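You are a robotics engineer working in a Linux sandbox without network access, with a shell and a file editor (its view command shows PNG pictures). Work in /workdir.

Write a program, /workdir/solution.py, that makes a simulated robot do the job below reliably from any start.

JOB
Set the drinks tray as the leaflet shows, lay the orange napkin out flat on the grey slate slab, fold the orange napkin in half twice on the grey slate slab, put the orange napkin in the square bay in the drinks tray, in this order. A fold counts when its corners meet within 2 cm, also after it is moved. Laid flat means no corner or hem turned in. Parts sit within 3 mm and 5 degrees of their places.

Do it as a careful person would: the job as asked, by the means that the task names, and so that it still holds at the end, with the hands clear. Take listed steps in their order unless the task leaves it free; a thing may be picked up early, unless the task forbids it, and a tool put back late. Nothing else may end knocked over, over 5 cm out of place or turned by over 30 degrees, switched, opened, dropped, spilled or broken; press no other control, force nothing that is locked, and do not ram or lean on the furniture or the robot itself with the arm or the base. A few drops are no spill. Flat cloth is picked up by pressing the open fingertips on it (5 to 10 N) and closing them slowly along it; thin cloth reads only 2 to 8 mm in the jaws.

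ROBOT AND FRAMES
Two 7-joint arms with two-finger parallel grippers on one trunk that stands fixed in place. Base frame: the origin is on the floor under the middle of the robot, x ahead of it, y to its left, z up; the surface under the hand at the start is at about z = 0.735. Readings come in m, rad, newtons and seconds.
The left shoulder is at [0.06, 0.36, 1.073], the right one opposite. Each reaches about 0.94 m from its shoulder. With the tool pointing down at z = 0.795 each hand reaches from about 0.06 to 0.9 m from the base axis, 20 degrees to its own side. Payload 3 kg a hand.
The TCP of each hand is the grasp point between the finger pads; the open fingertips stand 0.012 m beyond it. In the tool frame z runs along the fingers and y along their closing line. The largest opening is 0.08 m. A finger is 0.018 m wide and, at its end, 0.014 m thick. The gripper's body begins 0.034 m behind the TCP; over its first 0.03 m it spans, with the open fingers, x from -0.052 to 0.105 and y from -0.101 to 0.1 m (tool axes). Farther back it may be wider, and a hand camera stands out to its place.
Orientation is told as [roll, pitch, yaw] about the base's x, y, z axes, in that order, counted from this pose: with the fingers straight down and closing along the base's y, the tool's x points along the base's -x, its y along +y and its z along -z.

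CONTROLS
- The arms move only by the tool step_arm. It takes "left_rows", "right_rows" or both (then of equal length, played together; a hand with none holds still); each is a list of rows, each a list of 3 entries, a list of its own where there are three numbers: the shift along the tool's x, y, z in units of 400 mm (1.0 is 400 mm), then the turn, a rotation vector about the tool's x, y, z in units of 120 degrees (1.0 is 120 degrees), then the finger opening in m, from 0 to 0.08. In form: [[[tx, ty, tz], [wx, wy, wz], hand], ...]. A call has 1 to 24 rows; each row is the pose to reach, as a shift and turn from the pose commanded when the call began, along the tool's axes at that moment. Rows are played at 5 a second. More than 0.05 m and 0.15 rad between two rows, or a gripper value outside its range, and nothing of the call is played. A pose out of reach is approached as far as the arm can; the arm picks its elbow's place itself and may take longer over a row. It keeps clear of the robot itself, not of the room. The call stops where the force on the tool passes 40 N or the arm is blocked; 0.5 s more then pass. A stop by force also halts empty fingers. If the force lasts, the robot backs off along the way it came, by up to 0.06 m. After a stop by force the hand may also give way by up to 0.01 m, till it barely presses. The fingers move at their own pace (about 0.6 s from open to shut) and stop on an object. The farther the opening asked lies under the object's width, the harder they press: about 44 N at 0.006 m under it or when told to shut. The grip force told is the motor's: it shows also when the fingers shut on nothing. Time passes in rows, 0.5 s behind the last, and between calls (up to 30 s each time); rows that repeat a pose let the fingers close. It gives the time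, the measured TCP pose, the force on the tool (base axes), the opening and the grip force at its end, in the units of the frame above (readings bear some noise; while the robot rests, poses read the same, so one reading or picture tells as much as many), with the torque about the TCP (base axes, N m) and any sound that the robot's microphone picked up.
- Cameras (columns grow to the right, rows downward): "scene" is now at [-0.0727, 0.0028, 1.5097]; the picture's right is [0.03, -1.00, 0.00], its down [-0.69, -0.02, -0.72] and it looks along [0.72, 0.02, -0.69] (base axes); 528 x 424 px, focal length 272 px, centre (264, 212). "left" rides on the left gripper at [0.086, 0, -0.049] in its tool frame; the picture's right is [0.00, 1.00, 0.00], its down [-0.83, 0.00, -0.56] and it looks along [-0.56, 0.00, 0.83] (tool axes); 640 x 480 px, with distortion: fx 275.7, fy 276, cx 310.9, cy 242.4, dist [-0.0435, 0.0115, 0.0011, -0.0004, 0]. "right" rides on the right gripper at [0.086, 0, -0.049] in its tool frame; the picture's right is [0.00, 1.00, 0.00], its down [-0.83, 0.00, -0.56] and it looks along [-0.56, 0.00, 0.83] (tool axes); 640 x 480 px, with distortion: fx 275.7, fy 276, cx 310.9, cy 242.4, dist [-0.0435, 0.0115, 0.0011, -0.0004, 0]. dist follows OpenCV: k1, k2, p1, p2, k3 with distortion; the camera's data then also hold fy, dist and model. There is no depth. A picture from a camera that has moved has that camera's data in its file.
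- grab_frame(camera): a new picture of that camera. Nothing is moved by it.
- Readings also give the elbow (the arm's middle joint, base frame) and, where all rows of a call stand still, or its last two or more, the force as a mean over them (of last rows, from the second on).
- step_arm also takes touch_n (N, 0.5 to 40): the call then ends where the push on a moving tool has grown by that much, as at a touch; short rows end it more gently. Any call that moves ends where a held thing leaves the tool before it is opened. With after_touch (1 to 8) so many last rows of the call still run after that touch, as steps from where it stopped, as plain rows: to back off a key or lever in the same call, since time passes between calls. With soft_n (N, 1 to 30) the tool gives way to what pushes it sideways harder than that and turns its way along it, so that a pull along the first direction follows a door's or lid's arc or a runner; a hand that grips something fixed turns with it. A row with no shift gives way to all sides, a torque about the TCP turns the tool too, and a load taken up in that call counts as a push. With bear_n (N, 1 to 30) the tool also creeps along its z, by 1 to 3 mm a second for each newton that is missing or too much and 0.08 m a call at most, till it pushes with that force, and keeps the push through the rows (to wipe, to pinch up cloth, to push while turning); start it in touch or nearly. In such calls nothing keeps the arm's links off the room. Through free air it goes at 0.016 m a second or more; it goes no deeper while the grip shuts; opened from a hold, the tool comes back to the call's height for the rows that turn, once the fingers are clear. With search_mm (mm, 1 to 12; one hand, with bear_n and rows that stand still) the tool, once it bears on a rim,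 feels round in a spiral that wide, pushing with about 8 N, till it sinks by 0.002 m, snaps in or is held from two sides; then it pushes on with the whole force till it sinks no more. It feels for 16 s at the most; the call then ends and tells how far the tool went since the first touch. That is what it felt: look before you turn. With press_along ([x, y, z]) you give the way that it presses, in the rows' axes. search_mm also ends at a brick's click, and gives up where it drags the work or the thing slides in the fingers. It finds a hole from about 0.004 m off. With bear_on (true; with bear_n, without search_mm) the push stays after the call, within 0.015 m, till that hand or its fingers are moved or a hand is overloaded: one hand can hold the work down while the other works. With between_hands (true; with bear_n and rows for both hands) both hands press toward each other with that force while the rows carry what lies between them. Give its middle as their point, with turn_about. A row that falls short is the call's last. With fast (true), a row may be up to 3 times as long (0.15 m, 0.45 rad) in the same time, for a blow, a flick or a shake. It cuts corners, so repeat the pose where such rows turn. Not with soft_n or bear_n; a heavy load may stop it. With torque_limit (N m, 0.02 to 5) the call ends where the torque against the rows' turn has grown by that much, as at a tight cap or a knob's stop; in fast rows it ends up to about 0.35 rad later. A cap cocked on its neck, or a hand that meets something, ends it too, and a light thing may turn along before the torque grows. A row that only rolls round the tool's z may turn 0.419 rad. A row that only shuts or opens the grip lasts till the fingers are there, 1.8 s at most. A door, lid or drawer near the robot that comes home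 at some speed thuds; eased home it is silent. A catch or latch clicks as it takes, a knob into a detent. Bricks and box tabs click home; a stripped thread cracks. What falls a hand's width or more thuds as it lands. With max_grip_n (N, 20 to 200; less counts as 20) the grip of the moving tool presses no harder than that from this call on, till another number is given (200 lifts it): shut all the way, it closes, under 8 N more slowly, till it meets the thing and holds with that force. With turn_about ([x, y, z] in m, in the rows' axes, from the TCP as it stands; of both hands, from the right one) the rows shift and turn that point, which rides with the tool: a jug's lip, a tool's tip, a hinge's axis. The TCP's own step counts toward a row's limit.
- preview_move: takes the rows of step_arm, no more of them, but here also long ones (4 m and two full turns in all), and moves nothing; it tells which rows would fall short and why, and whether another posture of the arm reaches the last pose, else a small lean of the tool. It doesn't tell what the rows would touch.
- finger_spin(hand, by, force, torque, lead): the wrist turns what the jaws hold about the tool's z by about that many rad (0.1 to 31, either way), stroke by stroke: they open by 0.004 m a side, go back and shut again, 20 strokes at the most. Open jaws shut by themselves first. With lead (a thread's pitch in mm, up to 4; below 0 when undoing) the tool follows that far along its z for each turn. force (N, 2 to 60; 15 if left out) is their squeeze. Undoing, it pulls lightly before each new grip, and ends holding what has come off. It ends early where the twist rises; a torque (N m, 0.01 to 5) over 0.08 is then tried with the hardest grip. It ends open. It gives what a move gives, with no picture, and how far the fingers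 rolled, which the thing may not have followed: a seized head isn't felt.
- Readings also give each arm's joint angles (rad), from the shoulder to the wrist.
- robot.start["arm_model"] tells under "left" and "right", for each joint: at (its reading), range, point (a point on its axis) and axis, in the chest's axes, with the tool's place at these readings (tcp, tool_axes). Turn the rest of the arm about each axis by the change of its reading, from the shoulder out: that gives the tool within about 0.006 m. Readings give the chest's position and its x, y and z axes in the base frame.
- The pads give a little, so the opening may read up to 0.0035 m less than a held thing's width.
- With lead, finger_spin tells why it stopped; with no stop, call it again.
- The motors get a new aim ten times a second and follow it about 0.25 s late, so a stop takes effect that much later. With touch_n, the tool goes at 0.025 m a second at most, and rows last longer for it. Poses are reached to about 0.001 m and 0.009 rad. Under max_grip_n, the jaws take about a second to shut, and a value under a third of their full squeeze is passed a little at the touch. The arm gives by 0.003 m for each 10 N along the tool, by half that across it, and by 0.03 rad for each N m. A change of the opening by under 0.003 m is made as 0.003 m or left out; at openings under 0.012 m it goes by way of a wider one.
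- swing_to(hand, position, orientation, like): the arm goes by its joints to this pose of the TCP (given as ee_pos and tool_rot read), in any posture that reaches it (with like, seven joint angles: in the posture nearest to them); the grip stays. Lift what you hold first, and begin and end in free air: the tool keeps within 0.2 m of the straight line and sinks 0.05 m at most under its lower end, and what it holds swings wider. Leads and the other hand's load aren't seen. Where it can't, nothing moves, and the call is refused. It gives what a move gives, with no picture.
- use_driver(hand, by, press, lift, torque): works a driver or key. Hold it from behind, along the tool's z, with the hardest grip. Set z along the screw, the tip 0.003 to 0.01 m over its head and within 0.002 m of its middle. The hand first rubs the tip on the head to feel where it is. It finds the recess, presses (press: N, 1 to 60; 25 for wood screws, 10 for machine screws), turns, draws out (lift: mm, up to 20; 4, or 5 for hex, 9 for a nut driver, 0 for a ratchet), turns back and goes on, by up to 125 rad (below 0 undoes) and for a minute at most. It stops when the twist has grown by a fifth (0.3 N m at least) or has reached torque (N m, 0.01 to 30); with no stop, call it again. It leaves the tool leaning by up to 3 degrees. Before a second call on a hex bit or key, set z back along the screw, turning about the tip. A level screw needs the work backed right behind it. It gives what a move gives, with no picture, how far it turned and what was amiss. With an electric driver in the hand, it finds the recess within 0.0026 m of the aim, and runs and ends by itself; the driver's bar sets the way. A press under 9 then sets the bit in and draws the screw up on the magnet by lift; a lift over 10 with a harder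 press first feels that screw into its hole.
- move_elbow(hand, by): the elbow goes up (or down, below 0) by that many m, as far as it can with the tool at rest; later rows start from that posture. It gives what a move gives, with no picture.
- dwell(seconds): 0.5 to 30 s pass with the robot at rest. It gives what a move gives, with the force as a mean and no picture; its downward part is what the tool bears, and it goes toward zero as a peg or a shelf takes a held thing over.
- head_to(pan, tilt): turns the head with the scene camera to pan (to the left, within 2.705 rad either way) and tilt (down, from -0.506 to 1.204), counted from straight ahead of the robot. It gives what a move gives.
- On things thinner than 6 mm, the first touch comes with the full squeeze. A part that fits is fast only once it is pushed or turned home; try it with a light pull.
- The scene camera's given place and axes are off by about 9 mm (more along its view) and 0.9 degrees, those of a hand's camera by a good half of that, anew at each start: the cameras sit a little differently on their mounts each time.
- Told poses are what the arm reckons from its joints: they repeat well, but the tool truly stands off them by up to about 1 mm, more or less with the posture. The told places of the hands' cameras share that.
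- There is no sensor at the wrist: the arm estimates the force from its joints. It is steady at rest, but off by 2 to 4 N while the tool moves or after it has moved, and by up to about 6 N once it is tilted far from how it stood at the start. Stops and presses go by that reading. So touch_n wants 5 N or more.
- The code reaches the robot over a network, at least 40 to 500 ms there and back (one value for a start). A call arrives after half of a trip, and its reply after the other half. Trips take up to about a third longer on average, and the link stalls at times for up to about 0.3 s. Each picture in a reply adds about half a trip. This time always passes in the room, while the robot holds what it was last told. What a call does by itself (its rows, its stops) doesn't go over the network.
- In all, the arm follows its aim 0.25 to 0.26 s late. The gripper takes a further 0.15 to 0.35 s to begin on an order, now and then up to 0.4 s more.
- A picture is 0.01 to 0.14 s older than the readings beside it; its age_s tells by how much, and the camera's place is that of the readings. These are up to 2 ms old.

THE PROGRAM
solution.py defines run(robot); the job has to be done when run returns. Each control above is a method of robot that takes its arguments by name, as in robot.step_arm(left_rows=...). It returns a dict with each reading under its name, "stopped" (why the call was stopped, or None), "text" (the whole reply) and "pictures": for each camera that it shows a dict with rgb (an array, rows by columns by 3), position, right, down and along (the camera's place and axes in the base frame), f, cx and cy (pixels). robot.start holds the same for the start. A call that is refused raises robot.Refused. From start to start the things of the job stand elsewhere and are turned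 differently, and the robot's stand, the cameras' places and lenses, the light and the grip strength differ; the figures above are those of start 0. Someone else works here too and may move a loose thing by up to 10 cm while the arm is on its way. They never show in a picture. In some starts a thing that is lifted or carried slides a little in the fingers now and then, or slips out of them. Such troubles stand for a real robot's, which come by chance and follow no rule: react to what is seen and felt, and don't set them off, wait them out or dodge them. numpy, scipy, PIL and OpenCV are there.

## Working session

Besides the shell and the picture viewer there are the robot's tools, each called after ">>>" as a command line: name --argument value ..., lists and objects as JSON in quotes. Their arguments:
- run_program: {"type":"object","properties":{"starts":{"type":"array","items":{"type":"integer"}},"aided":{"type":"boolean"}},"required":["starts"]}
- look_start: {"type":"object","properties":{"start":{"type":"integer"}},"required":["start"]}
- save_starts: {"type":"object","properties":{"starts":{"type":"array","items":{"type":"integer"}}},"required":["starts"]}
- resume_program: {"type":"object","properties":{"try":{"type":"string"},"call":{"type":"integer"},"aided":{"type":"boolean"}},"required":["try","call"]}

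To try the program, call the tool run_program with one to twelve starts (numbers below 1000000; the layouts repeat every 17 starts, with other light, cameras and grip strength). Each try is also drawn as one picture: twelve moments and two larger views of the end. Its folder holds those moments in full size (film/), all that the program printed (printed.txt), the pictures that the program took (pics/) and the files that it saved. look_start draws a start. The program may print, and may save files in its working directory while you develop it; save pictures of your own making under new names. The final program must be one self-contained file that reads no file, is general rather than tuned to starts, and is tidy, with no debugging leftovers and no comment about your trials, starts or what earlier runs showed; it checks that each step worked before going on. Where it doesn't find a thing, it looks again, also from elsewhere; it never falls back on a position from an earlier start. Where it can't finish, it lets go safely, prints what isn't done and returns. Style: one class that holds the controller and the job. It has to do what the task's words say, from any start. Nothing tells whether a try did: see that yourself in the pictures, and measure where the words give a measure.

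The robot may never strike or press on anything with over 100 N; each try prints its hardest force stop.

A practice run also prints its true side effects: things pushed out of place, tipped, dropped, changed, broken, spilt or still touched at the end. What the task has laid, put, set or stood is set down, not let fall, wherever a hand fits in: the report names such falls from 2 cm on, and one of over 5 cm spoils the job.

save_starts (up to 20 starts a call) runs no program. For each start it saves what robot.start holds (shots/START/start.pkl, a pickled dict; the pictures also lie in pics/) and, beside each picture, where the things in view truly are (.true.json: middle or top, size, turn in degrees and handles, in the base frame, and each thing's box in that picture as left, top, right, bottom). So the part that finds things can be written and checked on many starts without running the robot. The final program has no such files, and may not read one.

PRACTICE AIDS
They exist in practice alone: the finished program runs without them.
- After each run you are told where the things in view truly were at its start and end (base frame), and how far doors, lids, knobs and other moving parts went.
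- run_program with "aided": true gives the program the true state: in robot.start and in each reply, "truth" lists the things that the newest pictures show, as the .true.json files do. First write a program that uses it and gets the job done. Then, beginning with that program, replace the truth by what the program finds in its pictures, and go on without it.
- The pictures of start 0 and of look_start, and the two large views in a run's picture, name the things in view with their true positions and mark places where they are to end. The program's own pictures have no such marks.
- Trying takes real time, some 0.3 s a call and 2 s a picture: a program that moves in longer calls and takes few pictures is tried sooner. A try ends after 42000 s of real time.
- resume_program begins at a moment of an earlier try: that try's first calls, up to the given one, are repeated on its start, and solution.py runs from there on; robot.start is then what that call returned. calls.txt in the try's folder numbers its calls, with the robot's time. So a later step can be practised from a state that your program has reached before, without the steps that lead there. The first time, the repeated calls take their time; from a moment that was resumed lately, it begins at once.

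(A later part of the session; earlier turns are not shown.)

>>> run_program --starts '[51,52,53,57,58,60,63,64]' --aided true

```text
start 51: the program ran to its end; ended at 2284 s after 900 calls; force stops 0; side effects: none; picture: runs/035_start51/film.png
truly, at the start (base frame, m): walnut drinks tray middle [0.782, -0.018, 0.746], turned 80.0 degrees; walnut wine decanter middle [0.858, -0.311, 0.799], turned -165.0 degrees; amber glass stopper middle [0.745, -0.262, 0.753], turned -100.0 degrees; green liqueur glass middle [0.532, -0.031, 0.762], turned 97.0 degrees; green liqueur glass middle [0.566, 0.134, 0.762], turned 172.0 degrees; green liqueur glass middle [0.595, -0.088, 0.762], turned -99.0 degrees; green liqueur glass middle [0.598, -0.011, 0.762], turned 92.0 degrees; green liqueur glass middle [0.544, -0.296, 0.762], turned -6.0 degrees; green liqueur glass middle [0.606, -0.21, 0.762], turned -73.0 degrees; yellow olive pot middle [0.63, -0.286, 0.759], turned 2.0 degrees; yellow pot lid middle [0.574, -0.374, 0.75], turned -114.0 degrees; orange napkin middle [0.7, 0.343, 0.751], its own corners [[0.73, 0.403, 0.736], [0.717, 0.276, 0.736], [0.732, 0.311, 0.766], [0.619, 0.429, 0.736]], 31% lying open; grey slate slab top [0.72, 0.313, 0.735], turned 0.0 degrees; square bay in the drinks tray top [0.765, -0.111, 0.743], turned 80.0 degrees; wooden stopper ring middle [0.738, -0.342, 0.743], turned -90.0 degrees; green roof middle [0.645, 0.597, 0.759], turned -90.0 degrees
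truly, at the end (base frame, m): walnut drinks tray middle [0.782, -0.018, 0.746], turned 80.0 degrees; walnut wine decanter middle [0.743, 0.025, 0.807], turned 172.0 degrees; amber glass stopper middle [0.743, 0.025, 0.876], turned -32.0 degrees; green liqueur glass middle [0.81, 0.142, 0.77], turned -82.0 degrees; green liqueur glass middle [0.871, 0.132, 0.77], turned -180.0 degrees; green liqueur glass middle [0.799, 0.088, 0.77], turned -115.0 degrees; green liqueur glass middle [0.746, 0.154, 0.77], turned 97.0 degrees; green liqueur glass middle [0.737, 0.097, 0.77], turned 0.0 degrees; green liqueur glass middle [0.864, 0.077, 0.77], turned -111.0 degrees; yellow olive pot middle [0.837, 0.01, 0.767], turned -73.0 degrees; yellow pot lid middle [0.838, 0.01, 0.799], turned 171.0 degrees; orange napkin middle [0.765, -0.116, 0.748], its own corners [[0.689, -0.159, 0.754], [0.694, -0.168, 0.748], [0.693, -0.164, 0.755], [0.706, -0.138, 0.746]], 26% lying open; grey slate slab top [0.72, 0.313, 0.735], turned 0.0 degrees; square bay in the drinks tray top [0.765, -0.111, 0.743], turned 80.0 degrees; small round cheese middle [0.58, 0.742, 0.756], turned 120.0 degrees; green roof middle [0.645, 0.597, 0.759], turned -90.0 degrees

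start 52: the program ran to its end; ended at 536 s after 258 calls; force stops 0; side effects: none; picture: runs/035_start52/film.png
truly, at the start (base frame, m): walnut drinks tray middle [0.784, -0.059, 0.746], turned -89.0 degrees; walnut wine decanter middle [0.973, -0.33, 0.799], turned -107.0 degrees; amber glass stopper middle [0.834, -0.371, 0.754], turned -84.0 degrees; green liqueur glass middle [0.594, 0.109, 0.762], turned 97.0 degrees; green liqueur glass middle [0.589, 0.049, 0.762], turned -99.0 degrees; green liqueur glass middle [0.61, -0.146, 0.762], turned -162.0 degrees; green liqueur glass middle [0.573, -0.317, 0.762], turned 8.0 degrees; green liqueur glass middle [0.806, -0.31, 0.762], turned 171.0 degrees; green liqueur glass middle [0.562, -0.227, 0.762], turned -165.0 degrees; yellow olive pot middle [0.56, -0.058, 0.759], turned 144.0 degrees; yellow pot lid middle [0.657, -0.32, 0.75], turned -22.0 degrees; orange napkin middle [0.666, 0.261, 0.752], its own corners [[0.658, 0.32, 0.736], [0.726, 0.219, 0.736], [0.704, 0.271, 0.776], [0.581, 0.305, 0.735]], 28% lying open; grey slate slab top [0.72, 0.313, 0.735], turned 0.0 degrees; square bay in the drinks tray top [0.782, 0.036, 0.743], turned -89.0 degrees; wooden stopper ring middle [0.834, -0.371, 0.743], turned -84.0 degrees
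truly, at the end (base frame, m): walnut drinks tray middle [0.783, -0.059, 0.746], turned -89.0 degrees; walnut wine decanter middle [0.831, -0.093, 0.807], turned -114.0 degrees; amber glass stopper middle [0.831, -0.093, 0.875], turned 179.0 degrees; green liqueur glass middle [0.85, -0.221, 0.77], turned 119.0 degrees; green liqueur glass middle [0.721, -0.166, 0.77], turned -144.0 degrees; green liqueur glass middle [0.786, -0.22, 0.77], turned -175.0 degrees; green liqueur glass middle [0.848, -0.164, 0.77], turned 16.0 degrees; green liqueur glass middle [0.722, -0.223, 0.77], turned 165.0 degrees; green liqueur glass middle [0.786, -0.164, 0.77], turned -165.0 degrees; yellow olive pot middle [0.734, -0.095, 0.767], turned 107.0 degrees; yellow pot lid middle [0.734, -0.095, 0.799], turned 8.0 degrees; orange napkin middle [0.666, 0.261, 0.752], its own corners [[0.658, 0.32, 0.736], [0.726, 0.219, 0.736], [0.704, 0.271, 0.776], [0.581, 0.305, 0.735]], 28% lying open; grey slate slab top [0.72, 0.313, 0.735], turned 0.0 degrees; square bay in the drinks tray top [0.782, 0.036, 0.743], turned -89.0 degrees; small round cheese middle [0.58, 0.742, 0.756], turned 120.0 degrees; green roof middle [0.645, 0.597, 0.759], turned -90.0 degrees

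start 53: the program ran to its end; ended at 1825 s after 650 calls; force stops 0; side effects: none; picture: runs/035_start53/film.png
truly, at the start (base frame, m): walnut drinks tray middle [0.768, -0.121, 0.746], turned 89.0 degrees; walnut wine decanter middle [0.834, -0.383, 0.799], turned -37.0 degrees; amber glass stopper middle [0.655, -0.351, 0.753], turned 99.0 degrees; green liqueur glass middle [0.524, -0.009, 0.762], turned -158.0 degrees; green liqueur glass middle [0.607, -0.051, 0.762], turned -98.0 degrees; green liqueur glass middle [0.612, -0.175, 0.762], turned 101.0 degrees; green liqueur glass middle [0.569, 0.068, 0.762], turned -89.0 degrees; green liqueur glass middle [0.612, -0.257, 0.762], turned -163.0 degrees; green liqueur glass middle [0.525, -0.321, 0.762], turned -138.0 degrees; yellow olive pot middle [0.654, -0.425, 0.759], turned -81.0 degrees; yellow pot lid middle [0.567, -0.409, 0.75], turned -79.0 degrees; orange napkin middle [0.711, 0.222, 0.752], its own corners [[0.747, 0.256, 0.736], [0.753, 0.17, 0.764], [0.749, 0.187, 0.766], [0.68, 0.33, 0.736]], 30% lying open; grey slate slab top [0.72, 0.263, 0.735], turned 0.0 degrees; square bay in the drinks tray top [0.766, -0.216, 0.743], turned 89.0 degrees; wooden stopper ring middle [0.738, -0.392, 0.743], turned -90.0 degrees
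truly, at the end (base frame, m): walnut drinks tray middle [0.768, -0.121, 0.746], turned 89.0 degrees; walnut wine decanter middle [0.721, -0.084, 0.807], turned -14.0 degrees; amber glass stopper middle [0.722, -0.085, 0.874], turned 76.0 degrees; green liqueur glass middle [0.834, -0.016, 0.77], turned -172.0 degrees; green liqueur glass middle [0.771, 0.041, 0.77], turned -90.0 degrees; green liqueur glass middle [0.707, -0.014, 0.77], turned 91.0 degrees; green liqueur glass middle [0.835, 0.04, 0.77], turned -75.0 degrees; green liqueur glass middle [0.707, 0.042, 0.77], turned 115.0 degrees; green liqueur glass middle [0.771, -0.015, 0.77], turned -116.0 degrees; yellow olive pot middle [0.819, -0.086, 0.767], turned -60.0 degrees; yellow pot lid middle [0.819, -0.086, 0.799], turned -56.0 degrees; orange napkin middle [0.711, 0.252, 0.75], its own corners [[0.756, 0.236, 0.743], [0.679, 0.303, 0.737], [0.775, 0.274, 0.766], [0.742, 0.243, 0.737]], 20% lying open; grey slate slab top [0.72, 0.263, 0.735], turned 0.0 degrees; square bay in the drinks tray top [0.766, -0.216, 0.743], turned 89.0 degrees; small round cheese middle [0.58, 0.692, 0.756], turned 120.0 degrees; green roof middle [0.645, 0.547, 0.759], turned -90.0 degrees

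start 57: the program ran to its end; ended at 1401 s after 573 calls; force stops 0; side effects: orange napkin on the floor; picture: runs/035_start57/film.png
truly, at the start (base frame, m): walnut drinks tray middle [0.784, 0.026, 0.746], turned 84.0 degrees; walnut wine decanter middle [0.866, -0.254, 0.799], turned -49.0 degrees; amber glass stopper middle [0.676, -0.226, 0.754], turned -113.0 degrees; green liqueur glass middle [0.597, 0.161, 0.762], turned -55.0 degrees; green liqueur glass middle [0.536, 0.058, 0.762], turned -69.0 degrees; green liqueur glass middle [0.607, 0.055, 0.762], turned 174.0 degrees; green liqueur glass middle [0.568, -0.043, 0.762], turned 148.0 degrees; green liqueur glass middle [0.613, -0.131, 0.762], turned -89.0 degrees; green liqueur glass middle [0.587, -0.191, 0.762], turned -71.0 degrees; yellow olive pot middle [0.658, -0.309, 0.759], turned -86.0 degrees; yellow pot lid middle [0.573, -0.287, 0.75], turned -155.0 degrees; orange napkin middle [0.657, 0.37, 0.75], its own corners [[0.692, 0.431, 0.736], [0.697, 0.324, 0.75], [0.679, 0.343, 0.788], [0.585, 0.461, 0.736]], 33% lying open; grey slate slab top [0.72, 0.363, 0.735], turned 0.0 degrees; square bay in the drinks tray top [0.774, -0.069, 0.743], turned 84.0 degrees; wooden stopper ring middle [0.676, -0.226, 0.743], turned -113.0 degrees; brass acorn cap middle [0.785, 0.565, 0.747], turned -90.0 degrees
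truly, at the end (base frame, m): walnut drinks tray middle [0.784, 0.026, 0.746], turned 84.0 degrees; walnut wine decanter middle [0.744, 0.066, 0.807], turned -41.0 degrees; amber glass stopper middle [0.744, 0.067, 0.875], turned -76.0 degrees; green liqueur glass middle [0.797, 0.132, 0.77], turned -85.0 degrees; green liqueur glass middle [0.738, 0.195, 0.77], turned -55.0 degrees; green liqueur glass middle [0.733, 0.138, 0.77], turned -178.0 degrees; green liqueur glass middle [0.802, 0.187, 0.77], turned 172.0 degrees; green liqueur glass middle [0.866, 0.18, 0.77], turned -96.0 degrees; green liqueur glass middle [0.861, 0.125, 0.77], turned -84.0 degrees; yellow olive pot middle [0.838, 0.056, 0.767], turned -94.0 degrees; yellow pot lid middle [0.838, 0.057, 0.799], turned -162.0 degrees; orange napkin middle [0.589, 0.421, 0.01], its own corners [[0.664, 0.525, 0.001], [0.566, 0.296, 0.001], [0.569, 0.305, 0.007], [0.626, 0.539, 0.001]], 28% lying open; grey slate slab top [0.72, 0.363, 0.735], turned 0.0 degrees; square bay in the drinks tray top [0.774, -0.069, 0.743], turned 84.0 degrees; green roof middle [0.645, 0.647, 0.759], turned -90.0 degrees; small round cheese middle [0.58, 0.792, 0.756], turned 120.0 degrees

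start 58: the program ran to its end; ended at 412 s after 209 calls; force stops 0; side effects: none; picture: runs/035_start58/film.png
truly, at the start (base frame, m): walnut drinks tray middle [0.796, -0.062, 0.746], turned -95.0 degrees; walnut wine decanter middle [0.809, -0.423, 0.799], turned 0.0 degrees; amber glass stopper middle [0.839, -0.353, 0.753], turned 96.0 degrees; green liqueur glass middle [0.626, -0.166, 0.762], turned 102.0 degrees; green liqueur glass middle [0.645, -0.313, 0.762], turned 56.0 degrees; green liqueur glass middle [0.619, 0.042, 0.762], turned -50.0 degrees; green liqueur glass middle [0.562, -0.064, 0.762], turned 146.0 degrees; green liqueur glass middle [0.558, -0.181, 0.762], turned -93.0 degrees; green liqueur glass middle [0.556, -0.262, 0.762], turned 139.0 degrees; yellow olive pot middle [0.721, -0.313, 0.759], turned -95.0 degrees; yellow pot lid middle [0.602, -0.403, 0.75], turned 170.0 degrees; orange napkin middle [0.685, 0.235, 0.756], its own corners [[0.687, 0.289, 0.736], [0.732, 0.204, 0.742], [0.737, 0.234, 0.766], [0.595, 0.302, 0.736]], 26% lying open; square bay in the drinks tray top [0.805, 0.033, 0.743], turned -95.0 degrees; wooden stopper ring middle [0.738, -0.392, 0.743], turned -90.0 degrees
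truly, at the end (base frame, m): walnut drinks tray middle [0.796, -0.062, 0.746], turned -95.0 degrees; walnut wine decanter middle [0.839, -0.102, 0.807], turned 15.0 degrees; amber glass stopper middle [0.838, -0.102, 0.874], turned 111.0 degrees; green liqueur glass middle [0.717, -0.218, 0.77], turned 102.0 degrees; green liqueur glass middle [0.844, -0.23, 0.77], turned 57.0 degrees; green liqueur glass middle [0.722, -0.162, 0.77], turned -88.0 degrees; green liqueur glass middle [0.781, -0.223, 0.77], turned 116.0 degrees; green liqueur glass middle [0.786, -0.168, 0.77], turned -93.0 degrees; green liqueur glass middle [0.849, -0.174, 0.77], turned 163.0 degrees; yellow olive pot middle [0.743, -0.094, 0.767], turned -96.0 degrees; yellow pot lid middle [0.744, -0.093, 0.799], turned 163.0 degrees; orange napkin middle [0.685, 0.235, 0.756], its own corners [[0.687, 0.289, 0.736], [0.732, 0.204, 0.742], [0.737, 0.234, 0.766], [0.595, 0.302, 0.736]], 26% lying open; grey slate slab top [0.72, 0.263, 0.735], turned 0.0 degrees; square bay in the drinks tray top [0.805, 0.033, 0.743], turned -95.0 degrees; small round cheese middle [0.58, 0.692, 0.756], turned 120.0 degrees; green roof middle [0.645, 0.547, 0.759], turned -90.0 degrees

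start 60: the program ran to its end; ended at 1183 s after 491 calls; force stops 0; side effects: none; picture: runs/035_start60/film.png
truly, at the start (base frame, m): walnut drinks tray middle [0.803, -0.017, 0.746], turned 87.0 degrees; walnut wine decanter middle [0.884, -0.361, 0.799], turned -11.0 degrees; amber glass stopper middle [0.697, -0.4, 0.753], turned -45.0 degrees; green liqueur glass middle [0.561, 0.101, 0.762], turned -4.0 degrees; green liqueur glass middle [0.64, 0.024, 0.762], turned -141.0 degrees; green liqueur glass middle [0.56, -0.046, 0.762], turned -86.0 degrees; green liqueur glass middle [0.599, -0.128, 0.762], turned 152.0 degrees; green liqueur glass middle [0.615, -0.254, 0.762], turned 70.0 degrees; green liqueur glass middle [0.554, -0.198, 0.762], turned -175.0 degrees; yellow olive pot middle [0.65, -0.333, 0.759], turned -87.0 degrees; yellow pot lid middle [0.566, -0.366, 0.75], turned 29.0 degrees; orange napkin middle [0.692, 0.366, 0.75], its own corners [[0.723, 0.416, 0.736], [0.732, 0.325, 0.748], [0.63, 0.233, 0.736], [0.643, 0.466, 0.736]], 40% lying open; grey slate slab top [0.72, 0.313, 0.735], turned 0.0 degrees; square bay in the drinks tray top [0.798, -0.112, 0.743], turned 87.0 degrees; wooden stopper ring middle [0.738, -0.342, 0.743], turned -90.0 degrees
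truly, at the end (base frame, m): walnut drinks tray middle [0.802, -0.018, 0.746], turned 87.0 degrees; walnut wine decanter middle [0.758, 0.02, 0.807], turned -24.0 degrees; amber glass stopper middle [0.757, 0.02, 0.875], turned -122.0 degrees; green liqueur glass middle [0.747, 0.147, 0.77], turned -174.0 degrees; green liqueur glass middle [0.811, 0.144, 0.77], turned -149.0 degrees; green liqueur glass middle [0.875, 0.141, 0.77], turned -110.0 degrees; green liqueur glass middle [0.81, 0.088, 0.77], turned 123.0 degrees; green liqueur glass middle [0.745, 0.092, 0.77], turned 84.0 degrees; green liqueur glass middle [0.873, 0.084, 0.77], turned 170.0 degrees; yellow olive pot middle [0.855, 0.015, 0.767], turned -167.0 degrees; yellow pot lid middle [0.855, 0.014, 0.799], turned -36.0 degrees; orange napkin middle [0.795, -0.12, 0.746], its own corners [[0.723, -0.172, 0.751], [0.725, -0.173, 0.751], [0.725, -0.169, 0.745], [0.725, -0.173, 0.752]], 26% lying open; grey slate slab top [0.72, 0.313, 0.735], turned 0.0 degrees; square bay in the drinks tray top [0.797, -0.113, 0.743], turned 87.0 degrees; small round cheese middle [0.58, 0.742, 0.756], turned 120.0 degrees; green roof middle [0.645, 0.597, 0.759], turned -90.0 degrees

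start 63: the program ran to its end; ended at 1099 s after 487 calls; force stops 0; side effects: none; picture: runs/035_start63/film.png
truly, at the start (base frame, m): walnut drinks tray middle [0.757, -0.132, 0.746], turned -91.0 degrees; walnut wine decanter middle [0.906, -0.432, 0.799], turned -146.0 degrees; amber glass stopper middle [0.808, -0.366, 0.754], turned -91.0 degrees; green liqueur glass middle [0.605, -0.034, 0.762], turned -47.0 degrees; green liqueur glass middle [0.536, -0.023, 0.762], turned 109.0 degrees; green liqueur glass middle [0.569, -0.122, 0.762], turned -4.0 degrees; green liqueur glass middle [0.565, -0.214, 0.762], turned 117.0 degrees; green liqueur glass middle [0.606, -0.292, 0.762], turned -87.0 degrees; green liqueur glass middle [0.655, -0.38, 0.762], turned -109.0 degrees; yellow olive pot middle [0.652, -0.459, 0.759], turned -99.0 degrees; yellow pot lid middle [0.569, -0.412, 0.75], turned -89.0 degrees; orange napkin middle [0.728, 0.174, 0.75], its own corners [[0.736, 0.236, 0.736], [0.811, 0.16, 0.736], [0.711, 0.05, 0.759], [0.628, 0.253, 0.736]], 42% lying open; grey slate slab top [0.72, 0.213, 0.735], turned 0.0 degrees; square bay in the drinks tray top [0.759, -0.037, 0.743], turned -91.0 degrees; wooden stopper ring middle [0.808, -0.366, 0.743], turned -91.0 degrees
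truly, at the end (base frame, m): walnut drinks tray middle [0.756, -0.132, 0.746], turned -91.0 degrees; walnut wine decanter middle [0.802, -0.169, 0.807], turned -152.0 degrees; amber glass stopper middle [0.802, -0.169, 0.875], turned -85.0 degrees; green liqueur glass middle [0.69, -0.237, 0.77], turned -26.0 degrees; green liqueur glass middle [0.689, -0.293, 0.77], turned 150.0 degrees; green liqueur glass middle [0.753, -0.294, 0.77], turned 17.0 degrees; green liqueur glass middle [0.816, -0.296, 0.77], turned 117.0 degrees; green liqueur glass middle [0.753, -0.238, 0.77], turned -53.0 degrees; green liqueur glass middle [0.817, -0.24, 0.77], turned -116.0 degrees; yellow olive pot middle [0.706, -0.167, 0.767], turned -114.0 degrees; yellow pot lid middle [0.705, -0.167, 0.799], turned -97.0 degrees; orange napkin middle [0.614, 0.235, 0.735], its own corners [[0.499, 0.104, 0.719], [0.732, 0.111, 0.736], [0.749, 0.367, 0.736], [0.497, 0.367, 0.717]], 91% lying open; grey slate slab top [0.72, 0.213, 0.735], turned 0.0 degrees; square bay in the drinks tray top [0.758, -0.037, 0.743], turned -91.0 degrees; small round cheese middle [0.58, 0.642, 0.756], turned 120.0 degrees; small round cheese middle [0.58, 0.712, 0.756], turned 50.0 degrees

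start 64: the program ran to its end; ended at 1353 s after 565 calls; force stops 0; side effects: none; picture: runs/035_start64/film.png
truly, at the start (base frame, m): walnut drinks tray middle [0.799, -0.103, 0.746], turned 92.0 degrees; walnut wine decanter middle [0.841, -0.406, 0.799], turned 28.0 degrees; amber glass stopper middle [0.753, -0.501, 0.753], turned 50.0 degrees; green liqueur glass middle [0.538, -0.016, 0.762], turned -107.0 degrees; green liqueur glass middle [0.645, -0.248, 0.762], turned 76.0 degrees; green liqueur glass middle [0.616, 0.008, 0.762], turned -79.0 degrees; green liqueur glass middle [0.645, -0.137, 0.762], turned 66.0 degrees; green liqueur glass middle [0.723, -0.357, 0.762], turned -143.0 degrees; green liqueur glass middle [0.614, -0.384, 0.762], turned 167.0 degrees; yellow olive pot middle [0.558, -0.459, 0.759], turned -83.0 degrees; yellow pot lid middle [0.526, -0.315, 0.75], turned -26.0 degrees; orange napkin middle [0.731, 0.203, 0.749], its own corners [[0.772, 0.239, 0.736], [0.773, 0.151, 0.753], [0.736, 0.153, 0.74], [0.659, 0.297, 0.737]], 36% lying open; grey slate slab top [0.72, 0.213, 0.735], turned 0.0 degrees; square bay in the drinks tray top [0.802, -0.198, 0.743], turned 92.0 degrees; brass acorn cap middle [0.785, 0.415, 0.747], turned -90.0 degrees; green roof middle [0.645, 0.497, 0.759], turned -90.0 degrees
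truly, at the end (base frame, m): walnut drinks tray middle [0.799, -0.103, 0.746], turned 92.0 degrees; walnut wine decanter middle [0.752, -0.068, 0.807], turned 53.0 degrees; amber glass stopper middle [0.752, -0.068, 0.875], turned 42.0 degrees; green liqueur glass middle [0.859, 0.004, 0.77], turned -103.0 degrees; green liqueur glass middle [0.669, -0.182, 0.752], turned 158.0 degrees; green liqueur glass middle [0.857, 0.062, 0.77], turned -72.0 degrees; green liqueur glass middle [0.795, 0.004, 0.77], turned 107.0 degrees; green liqueur glass middle [0.733, 0.0, 0.77], turned -128.0 degrees; green liqueur glass middle [0.793, 0.06, 0.77], turned -143.0 degrees; yellow olive pot middle [0.847, -0.067, 0.767], turned -129.0 degrees; yellow pot lid middle [0.848, -0.066, 0.799], turned 4.0 degrees; orange napkin middle [0.731, 0.203, 0.749], its own corners [[0.772, 0.239, 0.736], [0.773, 0.151, 0.753], [0.736, 0.153, 0.74], [0.659, 0.297, 0.737]], 36% lying open; grey slate slab top [0.72, 0.213, 0.735], turned 0.0 degrees; square bay in the drinks tray top [0.802, -0.198, 0.743], turned 92.0 degrees; small round cheese middle [0.58, 0.642, 0.756], turned 120.0 degrees; small round cheese middle [0.58, 0.712, 0.756], turned 50.0 degrees
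```

```bash
cd /workdir && ls runs | tail -12 && for s in 51 52 53 57 58 60 63 64; do echo "== $s"; grep 'CRASH\|Not done\|MISHAP' runs/035_start$s/log.txt | head -20; tail -3 runs/035_start$s/printed.txt; done
```

```text
031_start3
032_start3
033_start3
034_start3
035_start51
035_start52
035_start53
035_start57
035_start58
035_start60
035_start63
035_start64
== 51
MISHAP the left hand did not get to its place ['f', 'fold', 'scoop', 'check_arrival'] 994.1
MISHAP the napkin's corners do not meet ['f', 'fold', 'check_folded'] 1259.7
MISHAP no corner of the napkin came within the right hand's reach ['f', 'open_out', 'trail'] 1309.4
MISHAP the napkin is not in the right hand ['f', 'open_out', 'pinch_corner', 'pinch', 'pinch', 'check_pinches'] 1682.2
== 52
Not done: set the drinks tray, lay the napkin out flat, fold the napkin twice, put the napkin in the bay (the tray is not found)
== 53
MISHAP the right hand did not get to its place ['f', 'fold', 'go', 'check_arrival'] 1018.5
MISHAP the right hand did not get to its place ['f', 'open_out', 'pinch_corner', 'hover', 'check_arrival'] 1105.1
MISHAP the left hand did not get to its place ['f', 'open_out', 'trail', 'carry', 'check_arrival'] 1177.5
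MISHAP the left hand did not get to its place ['f', 'open_out', 'trail', 'carry', 'check_arrival'] 1234.5
MISHAP the right hand did not get to its place ['f', 'open_out', 'pinch_corner', 'hover', 'check_arrival'] 1306.3
MISHAP no corner of the napkin came within the right hand's reach ['f', 'open_out', 'trail'] 1357.1
MISHAP the right hand did not get to its place ['f', 'open_out', 'pinch_corner', 'hover', 'check_arrival'] 1410.1
MISHAP the right hand did not get to its place ['f', 'open_out', 'pinch_corner', 'hover', 'check_arrival'] 1489.6
MISHAP the right hand did not get to its place ['f', 'open_out', 'pinch_corner', 'hover', 'check_arrival'] 1577.9
MISHAP the left hand did not get to its place ['f', 'open_out', 'trail', 'carry', 'check_arrival'] 1640.6
MISHAP no corner of the napkin came within the right hand's reach ['f', 'open_out', 'trail'] 1715.1
MISHAP the left hand did not get to its place ['f', 'open_out', 'trail', 'carry', 'check_arrival'] 1797.8
Not done: lay the napkin out flat, fold the napkin twice, put the napkin in the bay (the napkin does not lie flat)
== 57
MISHAP the right hand did not get to its place ['f', 'stow', 'scoop', 'check_arrival'] 989.1
MISHAP no corner of the napkin came within the right hand's reach ['f', 'open_out', 'trail'] 1055.5
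Not done: lay the napkin out flat, fold the napkin twice, put the napkin in the bay (the napkin is nowhere within reach)
== 58
Not done: set the drinks tray, lay the napkin out flat, fold the napkin twice, put the napkin in the bay (the tray is not found)
== 60
== 63
MISHAP the napkin is not in the left hand ['f', 'open_out', 'trail', 'carry', 'check_pinches'] 470.1
MISHAP the left hand did not get to its place ['f', 'fold', 'go', 'check_arrival'] 760.6
MISHAP the napkin's hem does not lie along the table's edge ['f', 'fold', 'slide_out'] 815.2
MISHAP the right hand did not get to its place ['f', 'take_near_corners', 'pinch_corner', 'hover', 'check_arrival'] 848.0
MISHAP the right hand did not get to its place ['f', 'take_near_corners', 'pinch_corner', 'hover', 'check_arrival'] 866.9
MISHAP the left hand did not get to its place ['f', 'fold', 'go', 'check_arrival'] 920.5
MISHAP the left hand did not get to its place ['f', 'fold', 'go', 'check_arrival'] 1000.4
MISHAP the left hand did not get to its place ['f', 'fold', 'go', 'check_arrival'] 1081.4
Not done: fold the napkin twice, put the napkin in the bay (the napkin does not stay folded)
== 64
Not done: set the drinks tray, lay the napkin out flat, fold the napkin twice, put the napkin in the bay (the tray lacks its glass)
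```

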